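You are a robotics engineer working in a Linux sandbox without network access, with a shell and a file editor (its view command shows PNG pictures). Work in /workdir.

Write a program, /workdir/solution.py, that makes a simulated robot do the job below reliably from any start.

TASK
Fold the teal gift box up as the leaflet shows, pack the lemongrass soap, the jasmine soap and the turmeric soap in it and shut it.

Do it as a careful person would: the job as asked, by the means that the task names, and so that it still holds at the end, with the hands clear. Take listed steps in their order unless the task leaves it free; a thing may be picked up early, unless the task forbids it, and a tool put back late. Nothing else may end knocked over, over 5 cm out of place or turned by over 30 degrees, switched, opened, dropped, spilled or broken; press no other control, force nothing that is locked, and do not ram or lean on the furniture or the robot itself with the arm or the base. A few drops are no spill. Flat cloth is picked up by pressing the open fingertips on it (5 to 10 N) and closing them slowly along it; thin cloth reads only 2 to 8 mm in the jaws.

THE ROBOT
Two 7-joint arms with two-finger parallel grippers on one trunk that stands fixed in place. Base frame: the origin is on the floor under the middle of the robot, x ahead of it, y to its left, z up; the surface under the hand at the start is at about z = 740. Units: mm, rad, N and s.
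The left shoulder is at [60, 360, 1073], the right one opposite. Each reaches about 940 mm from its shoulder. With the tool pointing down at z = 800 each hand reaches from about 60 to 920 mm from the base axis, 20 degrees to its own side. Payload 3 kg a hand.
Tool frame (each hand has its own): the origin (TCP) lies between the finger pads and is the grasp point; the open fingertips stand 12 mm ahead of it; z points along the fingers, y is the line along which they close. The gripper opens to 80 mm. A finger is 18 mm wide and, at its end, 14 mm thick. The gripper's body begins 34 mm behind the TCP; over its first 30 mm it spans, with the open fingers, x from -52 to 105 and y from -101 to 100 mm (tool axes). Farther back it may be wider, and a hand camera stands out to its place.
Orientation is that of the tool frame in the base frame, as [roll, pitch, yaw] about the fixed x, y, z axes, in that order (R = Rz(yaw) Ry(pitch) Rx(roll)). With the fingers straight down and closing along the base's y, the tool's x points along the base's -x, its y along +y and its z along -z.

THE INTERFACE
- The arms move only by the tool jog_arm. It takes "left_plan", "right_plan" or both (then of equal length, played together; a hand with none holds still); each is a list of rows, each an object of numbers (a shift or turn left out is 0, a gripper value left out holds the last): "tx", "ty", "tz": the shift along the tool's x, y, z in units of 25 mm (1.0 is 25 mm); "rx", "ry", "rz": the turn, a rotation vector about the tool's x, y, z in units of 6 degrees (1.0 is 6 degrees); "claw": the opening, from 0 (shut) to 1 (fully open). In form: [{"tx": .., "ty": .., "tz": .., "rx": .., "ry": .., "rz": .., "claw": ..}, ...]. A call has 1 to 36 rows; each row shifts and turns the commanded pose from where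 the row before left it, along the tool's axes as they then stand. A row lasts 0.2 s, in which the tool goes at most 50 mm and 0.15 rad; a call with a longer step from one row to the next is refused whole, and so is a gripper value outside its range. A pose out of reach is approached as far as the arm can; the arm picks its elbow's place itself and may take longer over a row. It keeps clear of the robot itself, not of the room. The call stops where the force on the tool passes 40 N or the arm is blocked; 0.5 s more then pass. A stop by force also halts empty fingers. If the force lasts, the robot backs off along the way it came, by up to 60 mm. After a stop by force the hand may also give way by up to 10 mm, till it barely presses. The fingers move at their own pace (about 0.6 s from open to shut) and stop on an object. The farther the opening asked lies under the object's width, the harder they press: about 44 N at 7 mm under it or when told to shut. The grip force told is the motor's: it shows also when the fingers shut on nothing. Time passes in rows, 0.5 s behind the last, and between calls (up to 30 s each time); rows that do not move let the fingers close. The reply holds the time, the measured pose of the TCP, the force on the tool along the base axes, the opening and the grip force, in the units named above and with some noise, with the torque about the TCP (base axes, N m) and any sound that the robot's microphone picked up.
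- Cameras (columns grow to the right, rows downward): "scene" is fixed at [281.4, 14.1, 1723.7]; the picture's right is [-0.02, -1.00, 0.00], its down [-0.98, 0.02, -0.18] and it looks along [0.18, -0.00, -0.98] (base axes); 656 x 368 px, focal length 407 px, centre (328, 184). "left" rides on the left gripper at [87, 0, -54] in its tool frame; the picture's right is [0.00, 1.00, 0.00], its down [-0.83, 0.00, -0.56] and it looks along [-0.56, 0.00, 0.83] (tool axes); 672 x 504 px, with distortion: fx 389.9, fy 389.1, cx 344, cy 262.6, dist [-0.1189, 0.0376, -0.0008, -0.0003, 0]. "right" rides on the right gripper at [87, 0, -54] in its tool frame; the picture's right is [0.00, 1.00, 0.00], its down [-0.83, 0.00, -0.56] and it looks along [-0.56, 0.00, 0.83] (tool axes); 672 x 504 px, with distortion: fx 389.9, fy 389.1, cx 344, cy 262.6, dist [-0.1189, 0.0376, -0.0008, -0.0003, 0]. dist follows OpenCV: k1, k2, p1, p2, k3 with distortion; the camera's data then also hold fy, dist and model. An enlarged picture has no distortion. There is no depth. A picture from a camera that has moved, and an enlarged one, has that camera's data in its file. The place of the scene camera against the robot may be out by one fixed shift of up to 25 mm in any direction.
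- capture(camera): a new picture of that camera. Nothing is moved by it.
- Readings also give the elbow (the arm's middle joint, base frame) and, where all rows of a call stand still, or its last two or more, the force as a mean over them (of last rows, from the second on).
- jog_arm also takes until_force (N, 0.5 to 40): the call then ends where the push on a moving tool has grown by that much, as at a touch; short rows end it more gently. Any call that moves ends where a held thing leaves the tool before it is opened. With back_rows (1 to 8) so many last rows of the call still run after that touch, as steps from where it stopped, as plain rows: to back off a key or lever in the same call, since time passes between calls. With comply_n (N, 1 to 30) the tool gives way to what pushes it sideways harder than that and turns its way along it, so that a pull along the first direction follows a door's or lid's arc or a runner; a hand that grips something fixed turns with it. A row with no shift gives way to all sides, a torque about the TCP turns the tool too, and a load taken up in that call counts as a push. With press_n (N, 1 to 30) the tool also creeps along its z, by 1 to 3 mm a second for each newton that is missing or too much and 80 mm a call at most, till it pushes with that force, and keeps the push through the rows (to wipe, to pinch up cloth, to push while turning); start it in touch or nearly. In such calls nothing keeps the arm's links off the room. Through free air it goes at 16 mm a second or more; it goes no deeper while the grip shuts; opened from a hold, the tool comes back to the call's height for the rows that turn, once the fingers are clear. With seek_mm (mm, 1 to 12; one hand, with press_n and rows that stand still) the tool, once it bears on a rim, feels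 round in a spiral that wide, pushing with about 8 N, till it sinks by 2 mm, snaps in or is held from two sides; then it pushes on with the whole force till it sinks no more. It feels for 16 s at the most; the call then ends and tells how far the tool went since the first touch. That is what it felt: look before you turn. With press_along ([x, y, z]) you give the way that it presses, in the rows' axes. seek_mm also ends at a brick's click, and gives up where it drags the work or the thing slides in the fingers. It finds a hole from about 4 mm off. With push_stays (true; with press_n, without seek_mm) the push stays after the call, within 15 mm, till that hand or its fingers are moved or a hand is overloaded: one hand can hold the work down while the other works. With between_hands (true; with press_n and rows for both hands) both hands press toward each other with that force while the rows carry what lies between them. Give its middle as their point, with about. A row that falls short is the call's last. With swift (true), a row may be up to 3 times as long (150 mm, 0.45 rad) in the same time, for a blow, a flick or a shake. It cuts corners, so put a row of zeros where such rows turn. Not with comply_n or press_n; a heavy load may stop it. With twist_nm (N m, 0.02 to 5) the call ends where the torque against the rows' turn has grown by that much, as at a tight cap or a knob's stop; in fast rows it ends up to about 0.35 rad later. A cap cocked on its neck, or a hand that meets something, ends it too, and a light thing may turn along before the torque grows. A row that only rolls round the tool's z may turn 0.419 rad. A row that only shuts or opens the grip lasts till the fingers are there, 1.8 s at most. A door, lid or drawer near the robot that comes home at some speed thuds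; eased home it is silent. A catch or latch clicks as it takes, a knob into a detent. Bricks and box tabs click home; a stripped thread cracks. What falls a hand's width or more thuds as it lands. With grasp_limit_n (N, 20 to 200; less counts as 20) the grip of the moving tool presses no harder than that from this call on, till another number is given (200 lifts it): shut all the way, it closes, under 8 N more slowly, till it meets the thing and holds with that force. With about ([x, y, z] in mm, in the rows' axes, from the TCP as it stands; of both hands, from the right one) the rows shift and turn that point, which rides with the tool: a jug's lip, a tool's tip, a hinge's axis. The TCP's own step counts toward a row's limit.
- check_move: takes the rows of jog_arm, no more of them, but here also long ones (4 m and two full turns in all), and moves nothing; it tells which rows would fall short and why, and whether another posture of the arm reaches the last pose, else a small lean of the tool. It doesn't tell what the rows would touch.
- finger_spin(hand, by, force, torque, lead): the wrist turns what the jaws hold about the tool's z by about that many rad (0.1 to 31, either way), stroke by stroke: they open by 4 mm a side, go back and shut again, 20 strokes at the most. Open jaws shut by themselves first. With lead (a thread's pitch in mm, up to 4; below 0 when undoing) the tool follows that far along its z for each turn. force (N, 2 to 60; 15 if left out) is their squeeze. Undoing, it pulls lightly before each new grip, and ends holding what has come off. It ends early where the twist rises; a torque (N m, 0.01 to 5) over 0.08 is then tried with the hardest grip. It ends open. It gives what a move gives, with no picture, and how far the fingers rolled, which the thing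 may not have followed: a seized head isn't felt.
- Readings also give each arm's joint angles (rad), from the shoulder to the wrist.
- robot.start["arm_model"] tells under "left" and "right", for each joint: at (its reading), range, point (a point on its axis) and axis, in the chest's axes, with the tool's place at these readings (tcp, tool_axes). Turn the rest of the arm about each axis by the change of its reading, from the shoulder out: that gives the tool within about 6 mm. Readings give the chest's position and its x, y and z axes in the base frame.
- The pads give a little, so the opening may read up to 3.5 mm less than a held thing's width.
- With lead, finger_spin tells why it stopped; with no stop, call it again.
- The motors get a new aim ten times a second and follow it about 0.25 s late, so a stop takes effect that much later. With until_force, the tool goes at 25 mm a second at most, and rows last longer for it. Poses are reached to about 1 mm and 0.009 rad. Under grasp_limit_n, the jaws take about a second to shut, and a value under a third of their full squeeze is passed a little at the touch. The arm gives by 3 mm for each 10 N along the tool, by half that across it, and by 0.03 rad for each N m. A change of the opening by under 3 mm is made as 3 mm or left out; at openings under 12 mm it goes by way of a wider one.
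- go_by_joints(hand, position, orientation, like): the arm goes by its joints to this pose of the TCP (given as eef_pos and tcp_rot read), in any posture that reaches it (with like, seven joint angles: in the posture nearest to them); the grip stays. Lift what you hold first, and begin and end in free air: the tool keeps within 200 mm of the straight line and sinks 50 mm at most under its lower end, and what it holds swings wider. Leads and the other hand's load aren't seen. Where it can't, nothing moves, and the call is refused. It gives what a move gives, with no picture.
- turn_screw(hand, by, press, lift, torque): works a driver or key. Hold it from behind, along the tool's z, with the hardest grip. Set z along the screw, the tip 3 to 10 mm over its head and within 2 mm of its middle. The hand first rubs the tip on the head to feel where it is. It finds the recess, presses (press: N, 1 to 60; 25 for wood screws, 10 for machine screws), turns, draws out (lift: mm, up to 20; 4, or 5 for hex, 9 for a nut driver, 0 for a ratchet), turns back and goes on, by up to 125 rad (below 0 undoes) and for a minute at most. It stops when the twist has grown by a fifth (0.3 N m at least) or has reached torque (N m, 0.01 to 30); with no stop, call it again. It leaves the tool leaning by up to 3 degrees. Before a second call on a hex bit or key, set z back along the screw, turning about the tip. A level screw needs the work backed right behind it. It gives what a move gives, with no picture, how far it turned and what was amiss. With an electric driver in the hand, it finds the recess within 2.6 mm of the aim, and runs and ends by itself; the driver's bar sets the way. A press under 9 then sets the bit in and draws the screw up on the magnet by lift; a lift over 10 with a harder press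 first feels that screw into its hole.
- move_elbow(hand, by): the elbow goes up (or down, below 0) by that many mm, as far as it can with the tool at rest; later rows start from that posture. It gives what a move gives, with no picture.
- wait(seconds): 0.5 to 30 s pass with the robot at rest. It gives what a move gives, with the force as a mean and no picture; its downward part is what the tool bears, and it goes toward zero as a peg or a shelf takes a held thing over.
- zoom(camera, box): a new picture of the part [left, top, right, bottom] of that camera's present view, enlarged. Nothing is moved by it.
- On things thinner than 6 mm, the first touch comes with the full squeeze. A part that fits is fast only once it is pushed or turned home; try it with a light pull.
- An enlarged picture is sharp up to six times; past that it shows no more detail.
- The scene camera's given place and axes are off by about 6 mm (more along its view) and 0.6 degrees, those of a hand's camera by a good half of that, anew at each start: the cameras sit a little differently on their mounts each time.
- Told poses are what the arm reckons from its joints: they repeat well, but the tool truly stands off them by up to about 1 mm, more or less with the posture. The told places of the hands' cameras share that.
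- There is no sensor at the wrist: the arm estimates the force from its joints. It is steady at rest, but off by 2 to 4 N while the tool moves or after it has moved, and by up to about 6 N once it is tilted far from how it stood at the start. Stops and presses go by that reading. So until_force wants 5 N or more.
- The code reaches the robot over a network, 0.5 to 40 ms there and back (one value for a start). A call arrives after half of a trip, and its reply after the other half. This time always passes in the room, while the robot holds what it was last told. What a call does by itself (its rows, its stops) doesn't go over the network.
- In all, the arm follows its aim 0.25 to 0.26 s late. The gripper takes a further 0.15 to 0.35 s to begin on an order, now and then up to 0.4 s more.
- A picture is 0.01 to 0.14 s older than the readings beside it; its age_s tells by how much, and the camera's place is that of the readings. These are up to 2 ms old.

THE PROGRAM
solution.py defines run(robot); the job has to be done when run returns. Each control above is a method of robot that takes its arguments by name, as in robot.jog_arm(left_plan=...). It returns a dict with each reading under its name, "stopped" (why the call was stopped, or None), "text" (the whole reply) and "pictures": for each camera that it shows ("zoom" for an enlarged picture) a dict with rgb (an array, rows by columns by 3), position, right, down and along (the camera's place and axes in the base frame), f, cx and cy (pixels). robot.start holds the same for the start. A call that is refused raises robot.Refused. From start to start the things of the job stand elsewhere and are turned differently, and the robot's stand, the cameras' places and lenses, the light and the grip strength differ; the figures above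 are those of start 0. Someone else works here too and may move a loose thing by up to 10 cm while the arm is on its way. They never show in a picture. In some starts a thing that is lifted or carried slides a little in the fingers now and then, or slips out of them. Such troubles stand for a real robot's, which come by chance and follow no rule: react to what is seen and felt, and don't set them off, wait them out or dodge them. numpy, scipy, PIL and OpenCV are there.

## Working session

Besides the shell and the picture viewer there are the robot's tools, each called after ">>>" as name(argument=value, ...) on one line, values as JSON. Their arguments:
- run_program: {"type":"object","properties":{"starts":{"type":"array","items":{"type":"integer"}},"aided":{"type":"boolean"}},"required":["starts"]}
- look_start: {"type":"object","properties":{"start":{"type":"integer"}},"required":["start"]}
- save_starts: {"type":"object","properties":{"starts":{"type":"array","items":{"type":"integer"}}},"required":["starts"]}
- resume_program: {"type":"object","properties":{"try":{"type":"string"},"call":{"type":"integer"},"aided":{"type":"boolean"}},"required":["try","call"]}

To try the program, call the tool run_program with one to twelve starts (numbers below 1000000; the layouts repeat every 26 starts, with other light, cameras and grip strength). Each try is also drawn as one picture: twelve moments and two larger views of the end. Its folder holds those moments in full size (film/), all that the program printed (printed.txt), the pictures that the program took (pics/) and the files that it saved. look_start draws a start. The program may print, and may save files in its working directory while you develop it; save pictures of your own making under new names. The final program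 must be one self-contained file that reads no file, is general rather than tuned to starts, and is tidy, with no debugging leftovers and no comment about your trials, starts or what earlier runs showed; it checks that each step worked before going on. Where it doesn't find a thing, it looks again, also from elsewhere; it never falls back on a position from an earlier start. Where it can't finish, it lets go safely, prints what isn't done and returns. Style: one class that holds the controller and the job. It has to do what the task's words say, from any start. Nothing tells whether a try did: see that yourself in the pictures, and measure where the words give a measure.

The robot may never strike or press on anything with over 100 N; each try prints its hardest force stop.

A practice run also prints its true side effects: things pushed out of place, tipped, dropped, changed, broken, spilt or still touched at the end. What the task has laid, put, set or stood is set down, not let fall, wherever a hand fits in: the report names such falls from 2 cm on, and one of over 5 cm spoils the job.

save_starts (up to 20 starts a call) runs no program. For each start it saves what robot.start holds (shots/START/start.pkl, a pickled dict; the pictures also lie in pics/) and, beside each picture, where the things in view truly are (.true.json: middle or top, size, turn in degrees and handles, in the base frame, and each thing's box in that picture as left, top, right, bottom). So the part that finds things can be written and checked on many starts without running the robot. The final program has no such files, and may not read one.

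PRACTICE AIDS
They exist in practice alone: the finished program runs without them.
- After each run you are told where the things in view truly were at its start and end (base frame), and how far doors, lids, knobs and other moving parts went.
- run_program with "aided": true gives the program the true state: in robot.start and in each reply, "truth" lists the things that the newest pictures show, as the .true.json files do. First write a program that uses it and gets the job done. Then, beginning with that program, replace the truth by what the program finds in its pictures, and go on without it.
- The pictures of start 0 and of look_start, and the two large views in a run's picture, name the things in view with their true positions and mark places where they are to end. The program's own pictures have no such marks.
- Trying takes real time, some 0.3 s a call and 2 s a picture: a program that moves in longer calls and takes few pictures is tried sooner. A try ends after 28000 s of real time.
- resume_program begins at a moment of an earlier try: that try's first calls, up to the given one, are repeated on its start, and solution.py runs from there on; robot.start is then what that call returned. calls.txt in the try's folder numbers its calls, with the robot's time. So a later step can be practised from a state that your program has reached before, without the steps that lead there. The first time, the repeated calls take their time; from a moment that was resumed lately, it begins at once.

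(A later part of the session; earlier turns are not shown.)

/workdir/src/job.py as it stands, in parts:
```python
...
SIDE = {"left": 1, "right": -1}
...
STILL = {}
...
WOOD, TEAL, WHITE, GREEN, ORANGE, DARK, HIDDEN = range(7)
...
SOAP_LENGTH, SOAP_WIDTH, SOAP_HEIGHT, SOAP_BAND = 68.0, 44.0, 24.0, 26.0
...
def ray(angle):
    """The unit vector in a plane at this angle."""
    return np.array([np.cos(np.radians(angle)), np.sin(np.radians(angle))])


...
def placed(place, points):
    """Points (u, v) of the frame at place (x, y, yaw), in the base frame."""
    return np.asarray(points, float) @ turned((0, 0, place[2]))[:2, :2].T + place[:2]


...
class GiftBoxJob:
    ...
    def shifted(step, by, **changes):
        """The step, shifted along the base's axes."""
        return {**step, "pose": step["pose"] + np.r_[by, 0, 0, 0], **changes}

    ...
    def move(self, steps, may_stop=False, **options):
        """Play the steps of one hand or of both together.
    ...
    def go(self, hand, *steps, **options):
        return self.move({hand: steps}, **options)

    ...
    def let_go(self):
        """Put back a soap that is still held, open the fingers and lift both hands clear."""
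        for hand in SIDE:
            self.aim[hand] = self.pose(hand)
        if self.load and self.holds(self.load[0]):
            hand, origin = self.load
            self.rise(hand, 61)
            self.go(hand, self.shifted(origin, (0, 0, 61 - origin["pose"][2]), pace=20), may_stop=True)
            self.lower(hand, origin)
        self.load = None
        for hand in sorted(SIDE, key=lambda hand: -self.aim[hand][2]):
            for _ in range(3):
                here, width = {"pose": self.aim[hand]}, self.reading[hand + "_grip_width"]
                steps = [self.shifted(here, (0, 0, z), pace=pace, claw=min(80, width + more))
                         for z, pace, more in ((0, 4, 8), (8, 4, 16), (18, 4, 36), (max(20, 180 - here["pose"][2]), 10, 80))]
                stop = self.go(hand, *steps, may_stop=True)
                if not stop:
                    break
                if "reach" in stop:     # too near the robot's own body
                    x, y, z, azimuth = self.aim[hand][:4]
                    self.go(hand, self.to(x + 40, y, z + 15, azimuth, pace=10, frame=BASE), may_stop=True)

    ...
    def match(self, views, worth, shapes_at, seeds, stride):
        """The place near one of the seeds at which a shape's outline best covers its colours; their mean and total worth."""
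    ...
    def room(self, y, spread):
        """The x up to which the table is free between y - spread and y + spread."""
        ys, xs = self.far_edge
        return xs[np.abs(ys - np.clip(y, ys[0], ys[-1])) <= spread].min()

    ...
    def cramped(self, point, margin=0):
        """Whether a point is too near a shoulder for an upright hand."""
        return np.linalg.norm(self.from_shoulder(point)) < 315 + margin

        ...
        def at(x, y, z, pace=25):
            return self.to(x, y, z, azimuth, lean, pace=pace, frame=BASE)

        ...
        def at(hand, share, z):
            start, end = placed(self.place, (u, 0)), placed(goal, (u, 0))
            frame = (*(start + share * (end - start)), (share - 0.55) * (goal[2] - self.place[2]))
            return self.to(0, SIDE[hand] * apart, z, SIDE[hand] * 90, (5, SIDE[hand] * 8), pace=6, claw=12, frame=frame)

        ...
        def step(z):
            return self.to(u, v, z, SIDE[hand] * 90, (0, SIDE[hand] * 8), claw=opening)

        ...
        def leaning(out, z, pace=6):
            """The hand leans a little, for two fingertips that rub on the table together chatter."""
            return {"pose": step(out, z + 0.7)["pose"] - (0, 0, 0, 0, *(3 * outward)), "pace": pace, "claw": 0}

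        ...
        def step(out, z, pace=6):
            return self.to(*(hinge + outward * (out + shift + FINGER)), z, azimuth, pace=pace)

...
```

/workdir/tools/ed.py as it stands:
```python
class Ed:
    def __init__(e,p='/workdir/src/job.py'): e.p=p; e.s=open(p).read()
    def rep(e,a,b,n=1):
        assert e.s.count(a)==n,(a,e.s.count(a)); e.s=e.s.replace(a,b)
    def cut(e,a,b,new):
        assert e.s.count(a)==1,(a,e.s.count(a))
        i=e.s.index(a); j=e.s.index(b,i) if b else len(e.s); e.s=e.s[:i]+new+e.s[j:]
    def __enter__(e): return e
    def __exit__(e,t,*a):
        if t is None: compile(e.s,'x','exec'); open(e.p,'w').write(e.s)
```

```bash
cd /workdir && cat > /tmp/e.py <<'E'
from ed import Ed
with Ed() as e:
    e.rep("""        kind[(light < 45) | ((kind == WHITE) & (light < 0.75 * np.median(light)))] = DARK
""","""        kind[(light < 45) | ((kind == WHITE) & (light < 0.75 * np.median(light)))] = DARK
        rimmed = np.zeros_like(kind)    # under strong gloss, only the rim of the orange soap differs from wood
        for rim in cv2.findContours(np.uint8(kind == ORANGE), cv2.RETR_EXTERNAL, cv2.CHAIN_APPROX_SIMPLE)[0]:
            cv2.fillConvexPoly(rimmed, cv2.convexHull(rim), 1)
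        kind[(kind == WOOD) & (rimmed > 0) & (light > np.median(light))] = ORANGE
""")
    e.rep("worth = np.array([-1, -1, 0, -1, -1, -0.2, 0])","worth = np.array([-1, -1, 0.25, -1, -1, -0.2, 0])    # white may be gloss")
E
./py /tmp/e.py; (time ./py tools/soaptest.py '0[678]') > /tmp/new.txt 2>&1; head -4 /tmp/base.txt; head -4 /tmp/new.txt; diff <(cut -d'[' -f1,2 /tmp/base.txt | sed 's/ *$//' | uniq) <(cut -d'[' -f1,2 /tmp/new.txt| sed 's/ *$//' | uniq) | grep -v '^[0-9-]*[acd]\?[0-9,]*$' | head -70
```

```text
close 224 median [0.6 0.6 0.4] p90 [1.4 1.3 0.9] share [0.36 0.61 0.79] ratio [0. 0. 0.]
over 596 median [0.6 0.5 0.6] p90 [1.8 1.3 1.6] share [0.36 0.44 0.67] ratio [0. 0. 0.]
tray 710 median [0.5 0.7 0.5] p90 [1.5 1.9 2. ] share [0.39 0.7  0.81] ratio [0. 0. 0.]
standby 44 median [ 5.9 18.4 58.8] p90 [99. 99. 99.] share [0.41 0.43 0.65] ratio [0. 0. 0.]
close 224 median [0.6 0.6 0.4] p90 [1.3 1.3 0.8] share [0.57 0.71 0.83] ratio [0. 0. 0.]
over 596 median [0.7 0.5 0.7] p90 [1.6 1.2 1.6] share [0.42 0.53 0.75] ratio [0. 0. 0.]
tray 710 median [0.5 0.7 0.6] p90 [1.4 1.9 1.9] share [0.42 0.73 0.82] ratio [0. 0. 0.]
standby 44 median [ 2.2  8.9 10.4] p90 [99. 99. 99.] share [0.36 0.37 0.64] ratio [0. 0. 0.]
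2,4c2,4
< over 596 median [0.6 0.5 0.6] p90
< tray 710 median [0.5 0.7 0.5] p90
< standby 44 median [ 5.9 18.4 58.8] p90
> over 596 median [0.7 0.5 0.7] p90
> tray 710 median [0.5 0.7 0.6] p90
> standby 44 median [ 2.2  8.9 10.4] p90
< 066_start0 [299, 300] lemongrass False
> 066_start0 [299, 300] lemongrass True
21,23d20
< 066_start5 [352, 353] lemongrass False
< 066_start5 [378, 379] lemongrass False
< 066_start5 [404, 405] lemongrass False
< 066_start5 [487, 488] lemongrass False
< 067_start22 [245, 246, 248, 249] turmeric False
30,32c25
< 067_start6 [29, 30, 32, 33] turmeric False
< 067_start6 [225, 226, 228, 229] turmeric False
< 068_start22 [294, 295, 297, 298] turmeric False
> 068_start7 [499, 500, 502, 503] turmeric True
111,115d103
< 075_start75 [29, 30, 32, 33] lemongrass False
< 075_start75 [208, 209, 211, 212] lemongrass False
< 075_start75 [310, 311, 313, 314] lemongrass False
< 078_start106 [29, 30, 32, 33] lemongrass False
< 078_start106 [482] turmeric False
< 078_start107 [431] turmeric False
119,121d105
< 078_start110 [28, 29, 31, 32] turmeric False
< 078_start110 [249, 250, 252, 253] turmeric False
< 078_start110 [410, 411, 413, 414] turmeric False
124,128d107
< 080_start120 [449] turmeric False
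< 080_start120 [451] turmeric False
< 080_start120 [491] turmeric False
< 080_start120 [493] turmeric False
< 080_start120 [533] turmeric False
130,132c109,111
< real	7m39.958s
< user	14m59.926s
< sys	0m7.025s
> real	7m29.624s
> user	14m39.797s
> sys	0m7.886s
```

```bash
cd /workdir && grep -v 073_start39 /tmp/new.txt | uniq | tail -n +5 | head -60; grep 073_start39 /tmp/new.txt | awk '{print $(NF-1)}' | sort | uniq -c;  grep 073_start39 /tmp/base.txt | awk '{print $(NF-1)}' | sort | uniq -c
```

```text
064_start10 [394, 395] jasmine False [99. 99. 99.] 12.0 0.19 False 0
064_start10 [435, 436] jasmine False [99. 99. 99.] 12.0 -0.18 False 0
064_start10 [495, 496] jasmine True [-1.7  4.7  8.5] 12.0 0.62 False 0
064_start10 [550] turmeric True [ 5.2  1.3 -0.8] 15.0 0.52 False 0
064_start10 [564, 565, 567, 568] turmeric False [99. 99. 99.] 15.0 0.3 False 0
064_start10 [595, 596, 598, 599] turmeric False [99. 99. 99.] 15.0 0.33 False 0
065_start10 [563, 564] turmeric False [99. 99. 99.] 12.0 0.89 False 0
065_start10 [589, 590] turmeric False [99. 99. 99.] 12.0 0.89 False 0
065_start10 [615, 616] turmeric False [99. 99. 99.] 12.0 0.89 False 0
065_start10 [641, 642] turmeric False [99. 99. 99.] 12.0 0.89 False 0
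065_start10 [667, 668] turmeric False [99. 99. 99.] 12.0 0.89 False 0
065_start10 [693, 694] turmeric False [99. 99. 99.] 12.0 0.88 False 0
065_start10 [719, 720] turmeric False [99. 99. 99.] 12.0 0.89 False 0
066_start0 [299, 300] lemongrass True [  3.2  23.5 -12.2] 12.0 0.46 True 0
066_start0 [331, 332] lemongrass True [  2.9  22.1 -13. ] 12.0 0.54 True 0
066_start22 [358, 359] lemongrass True [ 4.6 13.6  2. ] 12.0 0.7 False 0
066_start5 [430, 431] lemongrass False [99. 99. 99.] 12.0 0.33 False 0
066_start5 [519, 520] lemongrass False [99. 99. 99.] 12.0 0.32 False 0
066_start5 [555, 556] lemongrass False [99. 99. 99.] 12.0 0.34 False 0
067_start24 [474, 475] turmeric False [99. 99. 99.] 12.0 0.88 False 0
068_start7 [499, 500, 502, 503] turmeric True [ 1.9  4.7 -5. ] 15.0 0.44 False 0
069_start31 [538, 539] lemongrass True [-22.9  34.5  77.4] 12.0 0.56 False 0
069_start31 [591, 592, 594, 595] lemongrass False [99. 99. 99.] 12.0 0.35 False 0
069_start31 [656, 657, 659, 660] jasmine False [99. 99. 99.] 12.0 -0.42 False 0
069_start39 [474, 475] jasmine True [-6.8 12.5 -3.4] 12.0 0.69 False 0
069_start45 [465, 466] jasmine True [ -2.4  23.2 -51. ] 12.0 0.45 False 0
072_start39 [423, 424, 426, 427] lemongrass True [-3.  -4.1  2.2] 22.0 0.6 True 0
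072_start39 [429, 430, 432, 433] lemongrass True [-1.1 -3.4  2. ] 22.0 0.71 True 0
072_start39 [435, 436, 438, 439] lemongrass True [-5.1 -4.9  3.7] 22.0 0.45 True 0
072_start39 [443, 444, 446, 447] lemongrass True [-3.5 -4.5  3.8] 22.0 0.6 True 0
072_start39 [449, 450, 452, 453] lemongrass True [-1.2 -2.7  2. ] 22.0 0.7 True 0
072_start39 [455, 456, 458, 459] lemongrass True [-5.7 -5.   3.3] 22.0 0.42 True 0
072_start39 [455, 456, 458, 459] jasmine True [-2.9  1.3  6.1] 12.0 0.66 False 0
072_start39 [463, 464, 466, 467] lemongrass True [-3.7 -4.1  2.5] 22.0 0.62 True 0
072_start39 [469, 470, 472, 473] lemongrass True [-1.3 -3.4  1.8] 22.0 0.7 True 0
072_start39 [475, 476, 478, 479] lemongrass False [99. 99. 99.] 22.0 0.28 True 0
072_start39 [475, 476, 478, 479] jasmine True [-3.4  1.7  3.6] 12.0 0.67 False 0
072_start39 [483, 484, 486, 487] lemongrass True [-3.2 -3.7  1.8] 22.0 0.62 True 0
072_start39 [489, 490, 492, 493] lemongrass True [-1.2 -2.8  1.2] 22.0 0.72 True 0
072_start39 [495, 496, 498, 499] lemongrass True [-4.8 -4.7  3.3] 22.0 0.45 True 0
072_start39 [503, 504, 506, 507] lemongrass True [-2.8 -4.2  2.7] 22.0 0.61 True 0
072_start39 [509, 510, 512, 513] lemongrass True [-1.  -2.7  2. ] 22.0 0.71 True 0
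072_start39 [515, 516, 518, 519] lemongrass True [-5.8 -5.7  4. ] 22.0 0.44 True 0
072_start39 [515, 516, 518, 519] jasmine True [-3.8  1.3  5.1] 12.0 0.66 False 0
074_start39 [423, 424, 426, 427] lemongrass True [-5.2 -5.2 13.4] 22.0 0.62 True 0
074_start39 [432] lemongrass True [-0.8 -0.4 10.4] 22.0 0.79 True 0
074_start39 [450, 451] lemongrass True [ 3.5 13.  42.2] 12.0 0.47 False 0
074_start39 [498, 499] lemongrass True [ -0.3   8.8 -68.7] 12.0 0.62 False 0
075_start60 [523, 524] jasmine True [  8.1 -17.6  72.4] 15.0 0.68 True 0
078_start106 [499, 500] turmeric True [-1.7 -1.3 20. ] 12.0 0.66 False 0
078_start108 [377, 378] jasmine True [ 11.9   9.  -89.5] 12.0 0.95 False 0
078_start113 [451, 452] lemongrass False [99. 99. 99.] 12.0 0.23 False 0
080_start114 [29, 30, 32, 33] jasmine True [-1.   0.8  3.7] 12.0 0.75 False 0

real	7m29.624s
user	14m39.797s
sys	0m7.886s
      7 False
     43 True
      7 False
     43 True
```

```bash
cd /workdir && cat tools/build.py; awk 'length>124 {print FILENAME": "FNR": "length": "$0}' src/job.py; grep -n "# dev" src/job.py
```

```text
import sys
s=open('/workdir/src/job.py').read()
if len(sys.argv)==1: s=''.join(l for l in s.splitlines(True) if not l.rstrip().endswith('# dev'))
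for f in sys.argv[1:]: s+='\n\n'+open('/workdir/src/'+f).read()
open('/workdir/solution.py','w').write(s); compile(s,'solution.py','exec')
src/job.py: 74: 126: # The hand's fingers, body and camera as blocks: from and to along its azimuth, half width across, height over the fingertips.
src/job.py: 223: 130:         return [self.shifted(here, (0, 0, min(climb, 12)), pace=4), self.shifted(here, (0, 0, climb), pace=pace)] * int(climb > 1)
src/job.py: 264: 129:         """Turn the elbow out for work here and at y near the middle, to keep the forearms apart; else up, clear of the walls."""
src/job.py: 320: 125:                          for z, pace, more in ((0, 4, 8), (8, 4, 16), (18, 4, 36), (max(20, 180 - here["pose"][2]), 10, 80))]
src/job.py: 384: 126:         grid = np.stack(np.meshgrid(np.arange(120, 1040, 4.0), np.arange(-620, 621, 4.0), height, indexing="ij"), -1)[:, :, 0]
src/job.py: 403: 125:         """The place near one of the seeds at which a shape's outline best covers its colours; their mean and total worth."""
src/job.py: 711: 130:             return self.match(clear, worth, lambda place: [np.c_[placed(place, way * end), heights] for way in (1, -1)], seeds, 6)
src/job.py: 758: 125:         rim = np.array([ray(angle) / np.abs(ray(angle)).max() for angle in range(0, 360, 9)]) * (SOAP_LENGTH, SOAP_WIDTH) / 2
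src/job.py: 779: 126:         choices = [(place[2] + turn, grip) for grip in grips for turn in range(90 * (grip[0] == SOAP_LENGTH) - 540, 541, 180)]
src/job.py: 888: 125:         if abs(point[1]) < 220 + margin or point[0] > self.room(point[1], 110) - 140 - margin or self.cramped(point, margin):
src/job.py: 915: 129:         self.move({hand: [*(at(hand, share, self.aim[hand][2]) for share in np.linspace(0.1, 1.15, 8)), STILL] for hand in SIDE})
src/job.py: 927: 131:         self.go(hand, at(55), at(28, 6), {"claw": 17}, {"claw": 0}, STILL, at(28, 10, goal), STILL, {"claw": 26}, grasp_limit_n=20)
src/job.py: 996: 132:         self.go(hand, leaning(width + 6, table + 0.6), leaning(width - 1.5, table + 0.6, 2), leaning(width - 3.5, table - 0.8, 1.5),
src/job.py: 1035: 135:         self.go(hand, *map(behind, np.arange(final, 90, -12)), step(max(16, width * ray(final / 2)[0]), grab + 2, 8), step(24, 60, 15))
src/job.py: 1117: 131:         self.go("left", {"claw": 22}, STILL, at("left", -58, 54, 8), at("left", -52, 54, 8, claw=0), STILL, at("left", -52, 46, 2))
src/job.py: 1311: 125:             return [("fold the " + pattern.format(*case), self.crease, pattern.format(*case), fold, *case) for case in cases]
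552:        self.agreement = [(close[group].sum(), group.sum()) for group in (lengthwise, ~lengthwise)]  # dev
719:        self.share = share  # dev
```

```bash
cd /workdir && cat > /tmp/e.py <<'E'
from ed import Ed
with Ed() as e:
    e.rep("# The hand's fingers, body and camera as blocks: from and to along its azimuth, half width across, height over the fingertips.",
          "# The hand's fingers, body and camera as blocks: from and to along its azimuth, half width, height over the fingertips.")
    e.rep("""        return [self.shifted(here, (0, 0, min(climb, 12)), pace=4), self.shifted(here, (0, 0, climb), pace=pace)] * int(climb > 1)
""","""        if climb <= 1:
            return []
        return [self.shifted(here, (0, 0, min(climb, 12)), pace=4), self.shifted(here, (0, 0, climb), pace=pace)]
""")
    e.rep('''"""Turn the elbow out for work here and at y near the middle, to keep the forearms apart; else up, clear of the walls."""''',
          '''"""Turn the elbow out for work at a y near the middle, to keep the forearms apart; else up, clear of the walls."""''')
    e.rep("""                steps = [self.shifted(here, (0, 0, z), pace=pace, claw=min(80, width + more))
                         for z, pace, more in ((0, 4, 8), (8, 4, 16), (18, 4, 36), (max(20, 180 - here["pose"][2]), 10, 80))]
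""","""                climb = max(20, 180 - here["pose"][2])
                steps = [self.shifted(here, (0, 0, z), pace=pace, claw=min(80, width + more))
                         for z, pace, more in ((0, 4, 8), (8, 4, 16), (18, 4, 36), (climb, 10, 80))]
""")
    e.rep("""        grid = np.stack(np.meshgrid(np.arange(120, 1040, 4.0), np.arange(-620, 621, 4.0), height, indexing="ij"), -1)[:, :, 0]
""","""        xs, ys = np.arange(120, 1040, 4.0), np.arange(-620, 621, 4.0)
        grid = np.stack(np.meshgrid(xs, ys, height, indexing="ij"), -1)[:, :, 0]
""")
    e.rep('''"""The place near one of the seeds at which a shape's outline best covers its colours; their mean and total worth."""''',
          '''"""The place near one of the seeds at which a shape best covers its colours, and their mean and total worth."""''')
    e.rep("""            return self.match(clear, worth, lambda place: [np.c_[placed(place, way * end), heights] for way in (1, -1)], seeds, 6)
""","""            return self.match(clear, worth, lambda place: [np.c_[placed(place, way * end), heights] for way in (1, -1)],
                              seeds, 6)
""")
    e.rep("""        rim = np.array([ray(angle) / np.abs(ray(angle)).max() for angle in range(0, 360, 9)]) * (SOAP_LENGTH, SOAP_WIDTH) / 2
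""","""        square = np.array([ray(angle) / np.abs(ray(angle)).max() for angle in range(0, 360, 9)])
        rim = square * (SOAP_LENGTH, SOAP_WIDTH) / 2
""")
    e.rep("""        choices = [(place[2] + turn, grip) for grip in grips for turn in range(90 * (grip[0] == SOAP_LENGTH) - 540, 541, 180)]
""","""        choices = [(place[2] + turn, grip) for grip in grips
                   for turn in range(90 * (grip[0] == SOAP_LENGTH) - 540, 541, 180)]
""")
    e.rep("""        if abs(point[1]) < 220 + margin or point[0] > self.room(point[1], 110) - 140 - margin or self.cramped(point, margin):
""","""        x, y = point
        if abs(y) < 220 + margin or x > self.room(y, 110) - 140 - margin or self.cramped(point, margin):
""")
    e.rep("""        self.move({hand: [*(at(hand, share, self.aim[hand][2]) for share in np.linspace(0.1, 1.15, 8)), STILL] for hand in SIDE})
""","""        self.move({hand: [*(at(hand, share, self.aim[hand][2]) for share in np.linspace(0.1, 1.15, 8)), STILL]
                   for hand in SIDE})
""")
    e.rep("""STILL, at(28, 10, goal), STILL, {"claw": 26}, grasp_limit_n=20)
""","""STILL, at(28, 10, goal), STILL, {"claw": 26},
                grasp_limit_n=20)
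""")
    e.rep("""leaning(width - 1.5, table + 0.6, 2), leaning(width - 3.5, table - 0.8, 1.5),
                STILL)
""","""leaning(width - 1.5, table + 0.6, 2),
                leaning(width - 3.5, table - 0.8, 1.5), STILL)
""")
    e.rep("""        self.go(hand, *map(behind, np.arange(final, 90, -12)), step(max(16, width * ray(final / 2)[0]), grab + 2, 8), step(24, 60, 15))
""","""        self.go(hand, *map(behind, np.arange(final, 90, -12)), step(max(16, width * ray(final / 2)[0]), grab + 2, 8),
                step(24, 60, 15))
""")
    e.rep("""at("left", -52, 54, 8, claw=0), STILL, at("left", -52, 46, 2))
""","""at("left", -52, 54, 8, claw=0), STILL,
                at("left", -52, 46, 2))
""")
    e.rep("""            return [("fold the " + pattern.format(*case), self.crease, pattern.format(*case), fold, *case) for case in cases]
""","""            names = [pattern.format(*case) for case in cases]
            return [(f"fold the {name}", self.crease, name, fold, *case) for name, case in zip(names, cases)]
""")
E
./py /tmp/e.py; grep -n "in_the_way(" src/job.py; ./py tools/dry.py 3 250 2>&1 | tail -5; ./py tools/build.py; cp src/job.py src/job_081.py; python3 -m pyflakes solution.py 2>&1 | head; awk 'length>124' solution.py | wc -l
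```

```text
849:                     and not self.in_the_way(spot, margin=20)), None)
893:    def in_the_way(self, point, margin=0):
944:                if self.in_the_way(self.soaps[name][:2]) and not self.in_tray(self.soaps[name][:2]):
slide_box [422.   0.   0.] 
slide_box [435.   0.   0.] 
drag_box [357.   0.   0.] 
The box is folded, packed and shut.
2917 300 {'fold_up:1043': (4, 'bump/body'), 'fold_up:1045': (4, 'body/bump'), 'fold_ear:1064': (8, 'body/bump'), 'fold_up:1039': (8, 'bump/body'), 'fold_up:1040': (9, 'bump/body'), 'close_lid:1278': (8, 'body/bump'), 'close_lid:1279': (8, 'bump/body')}
python3.13: No module named pyflakes
0
```

>>> run_program(starts=[122,124,125,126,128,129])

```text
start 122: the program ran to its end; ended at 1107 s after 498 calls; force stops 0; side effects: none; picture: runs/081_start122/film.png
truly, at the start (base frame, mm): teal gift box middle [414.0, -62.0, 741.0], turned -110.0 degrees; lemongrass soap middle [593.0, 157.0, 752.0], turned 75.0 degrees; teal gift box inside top [416.0, -63.0, 743.0], turned -110.0 degrees; jasmine soap middle [471.0, 240.0, 752.0], turned -139.0 degrees; turmeric soap middle [476.0, -271.0, 752.0], turned 177.0 degrees; teal gift box right lid wing middle [529.0, -216.0, 741.0], turned to 0.0 degrees (shut 90.0, open 0.0); teal gift box right back ear middle [451.0, -198.0, 741.0], turned to 0.0 degrees (shut 90.0, open 0.0); teal gift box left side middle [453.0, 47.0, 741.0], turned to 0.0 degrees (shut 90.0, open 0.0); teal gift box right side middle [375.0, -172.0, 741.0], turned to 0.0 degrees (shut 90.0, open 0.0); teal gift box left front ear middle [375.0, 74.0, 741.0], turned to 0.0 degrees (shut 90.0, open 0.0); teal gift box lid middle [562.0, -115.0, 741.0], turned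 to -0.0 degrees (shut 90.0, open 0.0); teal gift box left back ear middle [529.0, 20.0, 741.0], turned to 0.0 degrees (shut 90.0, open 0.0); teal gift box back wall middle [491.0, -89.0, 741.0], turned to -0.0 degrees (shut 90.0, open 0.0); teal gift box lid flap middle [630.0, -139.0, 741.0], turned to 0.0 degrees (shut 90.0, open 0.0); teal gift box left lid wing middle [600.0, -16.0, 741.0], turned to 0.0 degrees (shut 90.0, open 0.0); teal gift box right front ear middle [298.0, -144.0, 741.0], turned to 0.0 degrees (shut 90.0, open 0.0)
truly, at the end (base frame, mm): teal gift box middle [363.0, -1.0, 741.0], turned -93.0 degrees; teal gift box inside top [365.0, -1.0, 743.0], turned -93.0 degrees; teal gift box right lid wing middle [363.0, -93.0, 764.0], turned to 89.9 degrees (shut 90.0, open 0.0); teal gift box left lid wing middle [373.0, 90.0, 764.0], turned to 93.1 degrees (shut 90.0, open 0.0); teal gift box left side middle [368.0, 96.0, 761.0], turned to 89.6 degrees (shut 90.0, open 0.0); teal gift box right side middle [358.0, -97.0, 761.0], turned to 89.6 degrees (shut 90.0, open 0.0); teal gift box left back ear middle [425.0, 71.0, 761.0], turned to 89.5 degrees (shut 90.0, open 0.0); teal gift box lid middle [370.0, -1.0, 778.0], turned to 95.5 degrees (shut 90.0, open 0.0); teal gift box back wall middle [426.0, -4.0, 761.0], turned to 87.0 degrees (shut 90.0, open 0.0); teal gift box wall top middle [305.0, 2.0, 781.0], turned to 85.5 degrees (shut 90.0, open 0.0); teal gift box lid flap middle [313.0, 2.0, 760.0], turned to 83.8 degrees (shut 90.0, open 0.0); teal gift box inner wall middle [308.0, 2.0, 762.0], turned to 93.5 degrees (shut 90.0, open 0.0); teal gift box front wall middle [301.0, 2.0, 761.0], turned to 89.2 degrees (shut 90.0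, open 0.0); leaflet middle [814.0, -15.0, 873.0], turned -91.0 degrees
truly, parts that move: teal gift box right lid wing turns from 90 (shut) to 0 (open) degrees: 0 at the start, 0 to 161.1 on the way, 89.9 at the end; teal gift box right back ear turns from 90 (shut) to 0 (open) degrees: 0 at the start, -45.2 to 145.7 on the way, 89.3 at the end; teal gift box left side turns from 90 (shut) to 0 (open) degrees: 0 at the start, 0 to 148.8 on the way, 89.6 at the end; teal gift box right side turns from 90 (shut) to 0 (open) degrees: 0 at the start, 0 to 150.6 on the way, 89.6 at the end; teal gift box left front ear turns from 90 (shut) to 0 (open) degrees: 0 at the start, -38.3 to 145.7 on the way, 89.5 at the end; teal gift box lid turns from 90 (shut) to 0 (open) degrees: -0 at the start, -0 to 95.5 on the way, 95.5 at the end; teal gift box left back ear turns from 90 (shut) to 0 (open) degrees: 0 at the start, -38.3 to 145.9 on the way, 89.5 at the end; teal gift box back wall turns from 90 (shut) to 0 (open) degrees: -0 at the start, -0.1 to 90.6 on the way, 87 at the end
The box is folded, packed and shut.

start 124: the program ran to its end; ended at 1173 s after 525 calls; force stops 0; side effects: none; picture: runs/081_start124/film.png
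truly, at the start (base frame, mm): teal gift box middle [411.0, -29.0, 741.0], turned -110.0 degrees; lemongrass soap middle [629.0, 75.0, 752.0], turned 4.0 degrees; teal gift box inside top [413.0, -29.0, 743.0], turned -110.0 degrees; jasmine soap middle [507.0, 219.0, 752.0], turned -115.0 degrees; turmeric soap middle [613.0, -371.0, 752.0], turned -60.0 degrees; teal gift box right lid wing middle [526.0, -182.0, 741.0], turned to 0.0 degrees (shut 90.0, open 0.0); teal gift box right back ear middle [449.0, -165.0, 741.0], turned to 0.0 degrees (shut 90.0, open 0.0); teal gift box right side middle [373.0, -138.0, 741.0], turned to 0.0 degrees (shut 90.0, open 0.0); teal gift box lid middle [560.0, -81.0, 741.0], turned to -0.0 degrees (shut 90.0, open 0.0); teal gift box back wall middle [488.0, -56.0, 741.0], turned to -0.0 degrees (shut 90.0, open 0.0); teal gift box lid flap middle [627.0, -105.0, 741.0], turned to 0.0 degrees (shut 90.0, open 0.0); teal gift box left side middle [450.0, 81.0, 741.0], turned to 0.0 degrees (shut 90.0, open 0.0); teal gift box left front ear middle [372.0, 108.0, 741.0], turned to 0.0 degrees (shut 90.0, open 0.0); teal gift box left back ear middle [526.0, 54.0, 741.0], turned to 0.0 degrees (shut 90.0, open 0.0); teal gift box right front ear middle [295.0, -110.0, 741.0], turned to 0.0 degrees (shut 90.0, open 0.0); teal gift box left lid wing middle [597.0, 18.0, 741.0], turned to 0.0 degrees (shut 90.0, open 0.0)
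truly, at the end (base frame, mm): teal gift box middle [389.0, 2.0, 741.0], turned -93.0 degrees; teal gift box inside top [391.0, 2.0, 743.0], turned -93.0 degrees; teal gift box left lid wing middle [399.0, 93.0, 765.0], turned to 92.7 degrees (shut 90.0, open 0.0); teal gift box right lid wing middle [389.0, -90.0, 765.0], turned to 90.0 degrees (shut 90.0, open 0.0); teal gift box left side middle [395.0, 99.0, 761.0], turned to 89.2 degrees (shut 90.0, open 0.0); teal gift box right side middle [384.0, -94.0, 761.0], turned to 89.2 degrees (shut 90.0, open 0.0); teal gift box lid middle [396.0, 2.0, 779.0], turned to 94.3 degrees (shut 90.0, open 0.0); teal gift box back wall middle [452.0, -1.0, 761.0], turned to 86.8 degrees (shut 90.0, open 0.0); teal gift box wall top middle [331.0, 6.0, 781.0], turned to 85.5 degrees (shut 90.0, open 0.0); teal gift box lid flap middle [339.0, 5.0, 763.0], turned to 85.0 degrees (shut 90.0, open 0.0); teal gift box inner wall middle [335.0, 5.0, 762.0], turned to 93.4 degrees (shut 90.0, open 0.0); teal gift box front wall middle [328.0, 6.0, 761.0], turned to 89.2 degrees (shut 90.0, open 0.0); leaflet middle [835.0, -151.0, 873.0], turned -91.0 degrees
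truly, parts that move: teal gift box right lid wing turns from 90 (shut) to 0 (open) degrees: 0 at the start, 0 to 158.6 on the way, 90 at the end; teal gift box right back ear turns from 90 (shut) to 0 (open) degrees: 0 at the start, -27.9 to 145.9 on the way, 89.4 at the end; teal gift box right side turns from 90 (shut) to 0 (open) degrees: 0 at the start, 0 to 146.3 on the way, 89.2 at the end; teal gift box lid turns from 90 (shut) to 0 (open) degrees: -0 at the start, -0.4 to 94.3 on the way, 94.3 at the end; teal gift box back wall turns from 90 (shut) to 0 (open) degrees: -0 at the start, -0.1 to 90.6 on the way, 86.8 at the end; teal gift box lid flap turns from 90 (shut) to 0 (open) degrees: 0 at the start, 0 to 104.8 on the way, 85 at the end; teal gift box left side turns from 90 (shut) to 0 (open) degrees: 0 at the start, 0 to 146.6 on the way, 89.2 at the end; teal gift box left front ear turns from 90 (shut) to 0 (open) degrees: 0 at the start, -29 to 145.6 on the way, 89.5 at the end
The box is folded, packed and shut.

start 125: the program ran to its end; ended at 1150 s after 525 calls; force stops 0; side effects: none; picture: runs/081_start125/film.png
truly, at the start (base frame, mm): teal gift box middle [518.0, -179.0, 741.0], turned -106.0 degrees; lemongrass soap middle [706.0, 102.0, 752.0], turned -33.0 degrees; teal gift box inside top [519.0, -179.0, 743.0], turned -106.0 degrees; jasmine soap middle [465.0, 70.0, 752.0], turned -96.0 degrees; turmeric soap middle [452.0, -456.0, 752.0], turned -145.0 degrees; teal gift box right side middle [486.0, -290.0, 741.0], turned to 0.0 degrees (shut 90.0, open 0.0); teal gift box right back ear middle [563.0, -312.0, 741.0], turned to 0.0 degrees (shut 90.0, open 0.0); teal gift box right front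 ear middle [407.0, -268.0, 741.0], turned to 0.0 degrees (shut 90.0, open 0.0); teal gift box right lid wing middle [642.0, -325.0, 741.0], turned to 0.0 degrees (shut 90.0, open 0.0); teal gift box back wall middle [596.0, -201.0, 741.0], turned to -0.0 degrees (shut 90.0, open 0.0); teal gift box front wall middle [440.0, -156.0, 741.0], turned to -0.0 degrees (shut 90.0, open 0.0); teal gift box wall top middle [418.0, -150.0, 741.0], turned to -0.0 degrees (shut 90.0, open 0.0); teal gift box lid middle [669.0, -222.0, 741.0], turned to -0.0 degrees (shut 90.0, open 0.0); teal gift box inner wall middle [396.0, -144.0, 741.0], turned to 0.0 degrees (shut 90.0, open 0.0); teal gift box left side middle [550.0, -67.0, 741.0], turned to 0.0 degrees (shut 90.0, open 0.0); teal gift box left front ear middle [470.0, -45.0, 741.0], turned to 0.0 degrees (shut 90.0, open 0.0)
truly, at the end (base frame, mm): teal gift box middle [439.0, 2.0, 741.0], turned -94.0 degrees; teal gift box inside top [441.0, 2.0, 743.0], turned -94.0 degrees; teal gift box left lid wing middle [451.0, 93.0, 765.0], turned to 92.5 degrees (shut 90.0, open 0.0); teal gift box right lid wing middle [437.0, -90.0, 765.0], turned to 89.7 degrees (shut 90.0, open 0.0); teal gift box left side middle [446.0, 99.0, 761.0], turned to 89.3 degrees (shut 90.0, open 0.0); teal gift box right side middle [432.0, -94.0, 761.0], turned to 89.3 degrees (shut 90.0, open 0.0); teal gift box right back ear middle [492.0, -76.0, 761.0], turned to 89.4 degrees (shut 90.0, open 0.0); teal gift box lid middle [446.0, 2.0, 779.0], turned to 94.7 degrees (shut 90.0, open 0.0); teal gift box back wall middle [502.0, -2.0, 761.0], turned to 86.9 degrees (shut 90.0, open 0.0); teal gift box wall top middle [381.0, 7.0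, 781.0], turned to 84.2 degrees (shut 90.0, open 0.0); teal gift box lid flap middle [389.0, 6.0, 762.0], turned to 84.6 degrees (shut 90.0, open 0.0); teal gift box inner wall middle [384.0, 6.0, 762.0], turned to 94.7 degrees (shut 90.0, open 0.0); teal gift box front wall middle [377.0, 7.0, 761.0], turned to 89.2 degrees (shut 90.0, open 0.0); leaflet middle [885.0, -128.0, 873.0], turned -96.0 degrees
truly, parts that move: teal gift box right side turns from 90 (shut) to 0 (open) degrees: 0 at the start, 0 to 147.8 on the way, 89.3 at the end; teal gift box right back ear turns from 90 (shut) to 0 (open) degrees: 0 at the start, -34.2 to 145.6 on the way, 89.4 at the end; teal gift box right front ear turns from 90 (shut) to 0 (open) degrees: 0 at the start, -34.2 to 145.4 on the way, 89.5 at the end; teal gift box right lid wing turns from 90 (shut) to 0 (open) degrees: 0 at the start, 0 to 158.7 on the way, 89.7 at the end; teal gift box back wall turns from 90 (shut) to 0 (open) degrees: -0 at the start, -0.1 to 90.7 on the way, 86.9 at the end; teal gift box front wall turns from 90 (shut) to 0 (open) degrees: -0 at the start, -0 to 90.7 on the way, 89.2 at the end; teal gift box wall top turns from 90 (shut) to 0 (open) degrees: -0 at the start, -0 to 98 on the way, 84.2 at the end; teal gift box lid turns from 90 (shut) to 0 (open) degrees: -0 at the start, -1.2 to 94.7 on the way, 94.7 at the end
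The box is folded, packed and shut.

start 126: the program ran to its end; ended at 1068 s after 483 calls; force stops 0; side effects: none; picture: runs/081_start126/film.png
truly, at the start (base frame, mm): teal gift box middle [331.0, -62.0, 741.0], turned -89.0 degrees; lemongrass soap middle [368.0, 156.0, 752.0], turned 172.0 degrees; teal gift box inside top [333.0, -62.0, 743.0], turned -89.0 degrees; jasmine soap middle [498.0, 189.0, 752.0], turned -88.0 degrees; turmeric soap middle [258.0, -241.0, 752.0], turned 23.0 degrees; teal gift box right lid wing middle [493.0, -166.0, 741.0], turned to 0.0 degrees (shut 90.0, open 0.0); teal gift box right back ear middle [414.0, -177.0, 741.0], turned to 0.0 degrees (shut 90.0, open 0.0); teal gift box lid middle [488.0, -60.0, 741.0], turned to -0.0 degrees (shut 90.0, open 0.0); teal gift box back wall middle [412.0, -61.0, 741.0], turned to -0.0 degrees (shut 90.0, open 0.0); teal gift box lid flap middle [560.0, -58.0, 741.0], turned to 0.0 degrees (shut 90.0, open 0.0); teal gift box right side middle [333.0, -178.0, 741.0], turned to 0.0 degrees (shut 90.0, open 0.0); teal gift box left lid wing middle [489.0, 47.0, 741.0], turned to 0.0 degrees (shut 90.0, open 0.0); teal gift box right front ear middle [251.0, -179.0, 741.0], turned to 0.0 degrees (shut 90.0, open 0.0); teal gift box left back ear middle [410.0, 55.0, 741.0], turned to 0.0 degrees (shut 90.0, open 0.0); teal gift box front wall middle [250.0, -63.0, 741.0], turned to -0.0 degrees (shut 90.0, open 0.0); teal gift box left side middle [329.0, 54.0, 741.0], turned to 0.0 degrees (shut 90.0, open 0.0)
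truly, at the end (base frame, mm): teal gift box middle [342.0, 1.0, 741.0], turned -93.0 degrees; teal gift box inside top [344.0, 1.0, 743.0], turned -93.0 degrees; teal gift box right lid wing middle [342.0, -91.0, 764.0], turned to 89.9 degrees (shut 90.0, open 0.0); teal gift box left lid wing middle [352.0, 92.0, 764.0], turned to 93.4 degrees (shut 90.0, open 0.0); teal gift box left side middle [347.0, 98.0, 761.0], turned to 89.5 degrees (shut 90.0, open 0.0); teal gift box right side middle [337.0, -95.0, 761.0], turned to 89.5 degrees (shut 90.0, open 0.0); teal gift box lid middle [349.0, 1.0, 778.0], turned to 95.2 degrees (shut 90.0, open 0.0); teal gift box back wall middle [405.0, -2.0, 761.0], turned to 86.9 degrees (shut 90.0, open 0.0); teal gift box wall top middle [283.0, 5.0, 781.0], turned to 88.9 degrees (shut 90.0, open 0.0); teal gift box lid flap middle [292.0, 4.0, 761.0], turned to 84.1 degrees (shut 90.0, open 0.0); teal gift box inner wall middle [287.0, 5.0, 762.0], turned to 90.0 degrees (shut 90.0, open 0.0); teal gift box front wall middle [280.0, 5.0, 761.0], turned to 89.2 degrees (shut 90.0, open 0.0); leaflet middle [786.0, 66.0, 873.0], turned -90.0 degrees
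truly, parts that move: teal gift box right lid wing turns from 90 (shut) to 0 (open) degrees: 0 at the start, 0 to 159.7 on the way, 89.9 at the end; teal gift box right back ear turns from 90 (shut) to 0 (open) degrees: 0 at the start, -38.9 to 145.5 on the way, 89.3 at the end; teal gift box lid turns from 90 (shut) to 0 (open) degrees: -0 at the start, -0 to 95.2 on the way, 95.2 at the end; teal gift box back wall turns from 90 (shut) to 0 (open) degrees: -0 at the start, -0.1 to 90.6 on the way, 86.9 at the end; teal gift box lid flap turns from 90 (shut) to 0 (open) degrees: 0 at the start, 0 to 102 on the way, 84.1 at the end; teal gift box right side turns from 90 (shut) to 0 (open) degrees: 0 at the start, 0 to 148.9 on the way, 89.5 at the end; teal gift box left lid wing turns from 90 (shut) to 0 (open) degrees: 0 at the start, 0 to 159.3 on the way, 93.4 at the end; teal gift box right front ear turns from 90 (shut) to 0 (open) degrees: 0 at the start, -38.9 to 145.7 on the way, 89.5 at the end
While arranging things: the lemongrass soap is not in the fingers
The box is folded, packed and shut.

start 128: the program ran to its end; ended at 1209 s after 547 calls; force stops 0; side effects: none; picture: runs/081_start128/film.png
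truly, at the start (base frame, mm): teal gift box middle [502.0, -13.0, 741.0], turned 87.0 degrees; lemongrass soap middle [520.0, 193.0, 752.0], turned -78.0 degrees; teal gift box inside top [500.0, -13.0, 743.0], turned 87.0 degrees; jasmine soap middle [378.0, 224.0, 752.0], turned -88.0 degrees; turmeric soap middle [679.0, -290.0, 752.0], turned 27.0 degrees; teal gift box right front ear middle [589.0, 99.0, 741.0], turned to -0.0 degrees (shut 90.0, open 0.0); teal gift box right side middle [507.0, 103.0, 741.0], turned to 0.0 degrees (shut 90.0, open 0.0); teal gift box right back ear middle [427.0, 106.0, 741.0], turned to 0.0 degrees (shut 90.0, open 0.0); teal gift box front wall middle [583.0, -17.0, 741.0], turned to -0.0 degrees (shut 90.0, open 0.0); teal gift box wall top middle [606.0, -18.0, 741.0], turned to -0.0 degrees (shut 90.0, open 0.0); teal gift box inner wall middle [628.0, -19.0, 741.0], turned to -0.0 degrees (shut 90.0, open 0.0); teal gift box left front ear middle [579.0, -133.0, 741.0], turned to -0.0 degrees (shut 90.0, open 0.0); teal gift box right lid wing middle [347.0, 100.0, 741.0], turned to 0.0 degrees (shut 90.0, open 0.0); teal gift box back wall middle [420.0, -9.0, 741.0], turned to -0.0 degrees (shut 90.0, open 0.0); teal gift box left side middle [496.0, -129.0, 741.0], turned to 0.0 degrees (shut 90.0, open 0.0); leaflet middle [872.0, -81.0, 873.0], turned -89.0 degrees
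truly, at the end (base frame, mm): teal gift box middle [425.0, 1.0, 741.0], turned -94.0 degrees; teal gift box inside top [427.0, 1.0, 743.0], turned -94.0 degrees; teal gift box left lid wing middle [436.0, 92.0, 765.0], turned to 92.7 degrees (shut 90.0, open 0.0); teal gift box right lid wing middle [423.0, -91.0, 765.0], turned to 90.4 degrees (shut 90.0, open 0.0); teal gift box left side middle [432.0, 97.0, 761.0], turned to 89.2 degrees (shut 90.0, open 0.0); teal gift box right side middle [418.0, -96.0, 761.0], turned to 89.2 degrees (shut 90.0, open 0.0); teal gift box lid middle [432.0, 0.0, 780.0], turned to 94.1 degrees (shut 90.0, open 0.0); teal gift box back wall middle [488.0, -4.0, 761.0], turned to 86.8 degrees (shut 90.0, open 0.0); teal gift box wall top middle [367.0, 5.0, 781.0], turned to 86.6 degrees (shut 90.0, open 0.0); teal gift box lid flap middle [375.0, 4.0, 763.0], turned to 85.2 degrees (shut 90.0, open 0.0); teal gift box inner wall middle [370.0, 5.0, 762.0], turned to 92.4 degrees (shut 90.0, open 0.0); teal gift box front wall middle [363.0, 5.0, 761.0], turned to 89.2 degrees (shut 90.0, open 0.0); leaflet middle [872.0, -81.0, 873.0], turned -89.0 degrees
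truly, parts that move: teal gift box right front ear turns from 90 (shut) to 0 (open) degrees: -0 at the start, -27.9 to 145.6 on the way, 89.5 at the end; teal gift box right side turns from 90 (shut) to 0 (open) degrees: 0 at the start, 0 to 146.3 on the way, 89.2 at the end; teal gift box right back ear turns from 90 (shut) to 0 (open) degrees: 0 at the start, -27.9 to 145.4 on the way, 89.3 at the end; teal gift box front wall turns from 90 (shut) to 0 (open) degrees: -0 at the start, -0 to 90.7 on the way, 89.2 at the end; teal gift box wall top turns from 90 (shut) to 0 (open) degrees: -0 at the start, -0 to 98.2 on the way, 86.6 at the end; teal gift box inner wall turns from 90 (shut) to 0 (open) degrees: -0 at the start, -0.9 to 109 on the way, 92.4 at the end; teal gift box left front ear turns from 90 (shut) to 0 (open) degrees: -0 at the start, -35.3 to 145.3 on the way, 89.5 at the end; teal gift box right lid wing turns from 90 (shut) to 0 (open) degrees: 0 at the start, 0 to 161.9 on the way, 90.4 at the end
The box is folded, packed and shut.

start 129: the program ran to its end; ended at 778 s after 396 calls; force stops 0; side effects: none; picture: runs/081_start129/film.png
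truly, at the start (base frame, mm): teal gift box middle [573.0, -23.0, 741.0], turned -99.0 degrees; lemongrass soap middle [693.0, 177.0, 752.0], turned 128.0 degrees; teal gift box inside top [574.0, -23.0, 743.0], turned -99.0 degrees; jasmine soap middle [658.0, 277.0, 752.0], turned 98.0 degrees; turmeric soap middle [687.0, -366.0, 752.0], turned 80.0 degrees; teal gift box right back ear middle [634.0, -150.0, 741.0], turned to 0.0 degrees (shut 90.0, open 0.0); teal gift box right lid wing middle [714.0, -153.0, 741.0], turned to 0.0 degrees (shut 90.0, open 0.0); teal gift box right side middle [555.0, -138.0, 741.0], turned to 0.0 degrees (shut 90.0, open 0.0); teal gift box right front ear middle [473.0, -125.0, 741.0], turned to 0.0 degrees (shut 90.0, open 0.0); teal gift box back wall middle [653.0, -36.0, 741.0], turned to -0.0 degrees (shut 90.0, open 0.0); teal gift box lid middle [728.0, -47.0, 741.0], turned to -0.0 degrees (shut 90.0, open 0.0); teal gift box lid flap middle [799.0, -58.0, 741.0], turned to 0.0 degrees (shut 90.0, open 0.0); teal gift box left front ear middle [509.0, 104.0, 741.0], turned to 0.0 degrees (shut 90.0, open 0.0); teal gift box left side middle [591.0, 92.0, 741.0], turned to 0.0 degrees (shut 90.0, open 0.0); teal gift box front wall middle [492.0, -10.0, 741.0], turned to -0.0 degrees (shut 90.0, open 0.0); teal gift box wall top middle [470.0, -7.0, 741.0], turned to -0.0 degrees (shut 90.0, open 0.0)
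truly, at the end (base frame, mm): teal gift box middle [528.0, 1.0, 741.0], turned -91.0 degrees; lemongrass soap middle [790.0, 280.0, 752.0], turned 128.0 degrees; teal gift box inside top [530.0, 1.0, 743.0], turned -91.0 degrees; jasmine soap middle [658.0, 277.0, 752.0], turned 98.0 degrees; turmeric soap middle [687.0, -366.0, 752.0], turned 80.0 degrees; teal gift box left lid wing middle [689.0, 90.0, 756.0], turned to 92.9 degrees (shut 90.0, open 0.0); teal gift box left back ear middle [589.0, 75.0, 761.0], turned to 85.4 degrees (shut 90.0, open 0.0); teal gift box lid middle [685.0, -1.0, 742.0], turned to 0.0 degrees (shut 90.0, open 0.0); teal gift box back wall middle [609.0, 0.0, 741.0], turned to 0.0 degrees (shut 90.0, open 0.0); teal gift box left side middle [529.0, 98.0, 761.0], turned to 88.7 degrees (shut 90.0, open 0.0); teal gift box lid flap middle [757.0, -2.0, 744.0], turned to 8.6 degrees (shut 90.0, open 0.0); teal gift box right back ear middle [587.0, -75.0, 761.0], turned to 85.6 degrees (shut 90.0, open 0.0); teal gift box right lid wing middle [687.0, -92.0, 756.0], turned to 93.9 degrees (shut 90.0, open 0.0); teal gift box wall top middle [469.0, 1.0, 781.0], turned to 84.0 degrees (shut 90.0, open 0.0); teal gift box left front ear middle [471.0, 74.0, 761.0], turned to 89.5 degrees (shut 90.0, open 0.0); teal gift box inner wall middle [473.0, 1.0, 762.0], turned to 94.9 degrees (shut 90.0, open 0.0)
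truly, parts that move: teal gift box right back ear turns from 90 (shut) to 0 (open) degrees: 0 at the start, -25.3 to 146.2 on the way, 85.6 at the end; teal gift box right lid wing turns from 90 (shut) to 0 (open) degrees: 0 at the start, 0 to 157.9 on the way, 93.9 at the end; teal gift box right side turns from 90 (shut) to 0 (open) degrees: 0 at the start, 0 to 145 on the way, 88.7 at the end; teal gift box right front ear turns from 90 (shut) to 0 (open) degrees: 0 at the start, -25.4 to 145.4 on the way, 89.5 at the end; teal gift box back wall turns from 90 (shut) to 0 (open) degrees: -0 at the start, -0.1 to 0.4 on the way, 0 at the end; teal gift box lid turns from 90 (shut) to 0 (open) degrees: -0 at the start, -0 to 0.2 on the way, 0 at the end; teal gift box lid flap turns from 90 (shut) to 0 (open) degrees: 0 at the start, 0 to 27.7 on the way, 8.6 at the end; teal gift box left front ear turns from 90 (shut) to 0 (open) degrees: 0 at the start, -27.7 to 145.8 on the way, 89.5 at the end
Trying again: a pose is out of reach
While arranging things: a pose is out of reach
While arranging things: a pose is out of reach
While arranging things: a pose is out of reach
While arranging things: a pose is out of reach
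While arranging things: a pose is out of reach
While arranging things: a pose is out of reach
Giving up: the box cannot be brought to where it is worked on. Not done: fold the flap; make room for the lid; fold the back wall; pack the lemongrass soap; pack the jasmine soap; pack the turmeric soap; shut the lid
```

```bash
cd /workdir; ls runs/081_start129; cat runs/081_start129/printed.txt; tail -n 100 runs/081_start129/calls.txt | cut -c1-220
```

```text
calls.txt
film
film.png
pics
printed.txt
solution.py
Trying again: a pose is out of reach
While arranging things: a pose is out of reach
While arranging things: a pose is out of reach
While arranging things: a pose is out of reach
While arranging things: a pose is out of reach
While arranging things: a pose is out of reach
While arranging things: a pose is out of reach
Giving up: the box cannot be brought to where it is worked on. Not done: fold the flap; make room for the lid; fold the back wall; pack the lemongrass soap; pack the jasmine soap; pack the turmeric soap; shut the lid
297 671.0 s jog_arm
298 671.0 s capture
299 671.1 s capture
300 674.5 s jog_arm
301 676.1 s jog_arm
302 676.1 s capture
303 676.2 s capture
304 681.6 s jog_arm
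305 684.1 s jog_arm
306 685.6 s jog_arm
307 689.6 s jog_arm
308 691.7 s jog_arm
309 694.4 s jog_arm
310 695.7 s jog_arm
311 700.8 s jog_arm
312 706.5 s jog_arm
313 707.9 s jog_arm
314 708.8 s jog_arm
315 709.5 s jog_arm
316 711.3 s jog_arm
317 712.0 s jog_arm
318 712.9 s jog_arm
319 713.6 s jog_arm
320 714.5 s jog_arm
321 715.2 s jog_arm
322 716.1 s jog_arm
323 716.8 s jog_arm
324 717.7 s jog_arm
325 718.4 s jog_arm
326 720.6 s jog_arm
327 722.5 s jog_arm
328 723.6 s jog_arm
329 724.3 s jog_arm
330 725.2 s jog_arm
331 725.9 s jog_arm
332 726.8 s jog_arm
333 727.5 s jog_arm
334 728.2 s jog_arm
335 729.3 s jog_arm
336 730.2 s jog_arm
337 730.9 s jog_arm
338 731.8 s jog_arm
339 732.5 s jog_arm
340 733.4 s jog_arm
341 734.1 s jog_arm
342 735.0 s jog_arm
343 735.7 s jog_arm
344 736.6 s jog_arm
345 737.3 s jog_arm
346 738.0 s jog_arm
347 739.0 s jog_arm
348 739.7 s jog_arm
349 740.6 s jog_arm
350 741.3 s jog_arm
351 742.2 s jog_arm
352 742.9 s jog_arm
353 743.8 s jog_arm
354 744.5 s jog_arm
355 745.4 s jog_arm
356 746.1 s jog_arm
357 747.0 s jog_arm
358 747.7 s jog_arm
359 748.4 s jog_arm
360 749.3 s jog_arm
361 750.0 s jog_arm
362 750.9 s jog_arm
363 751.6 s jog_arm
364 752.5 s jog_arm
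365 753.2 s jog_arm
366 754.1 s jog_arm
367 754.8 s jog_arm
368 755.7 s jog_arm
369 756.4 s jog_arm
370 757.3 s jog_arm
371 758.0 s jog_arm
372 758.7 s jog_arm
373 759.6 s jog_arm
374 760.3 s jog_arm
375 761.2 s jog_arm
376 761.9 s jog_arm
377 762.9 s jog_arm
378 763.5 s jog_arm
379 764.5 s jog_arm
380 765.1 s jog_arm
381 766.0 s jog_arm
382 766.8 s jog_arm
383 767.7 s jog_arm
384 768.4 s jog_arm
385 769.3 s jog_arm
386 770.0 s jog_arm
387 770.9 s jog_arm
388 771.6 s jog_arm
389 772.5 s jog_arm
390 773.2 s jog_arm
391 774.1 s jog_arm
392 774.8 s jog_arm
393 775.7 s jog_arm
394 776.4 s jog_arm
395 777.3 s jog_arm
396 778.0 s jog_arm
```

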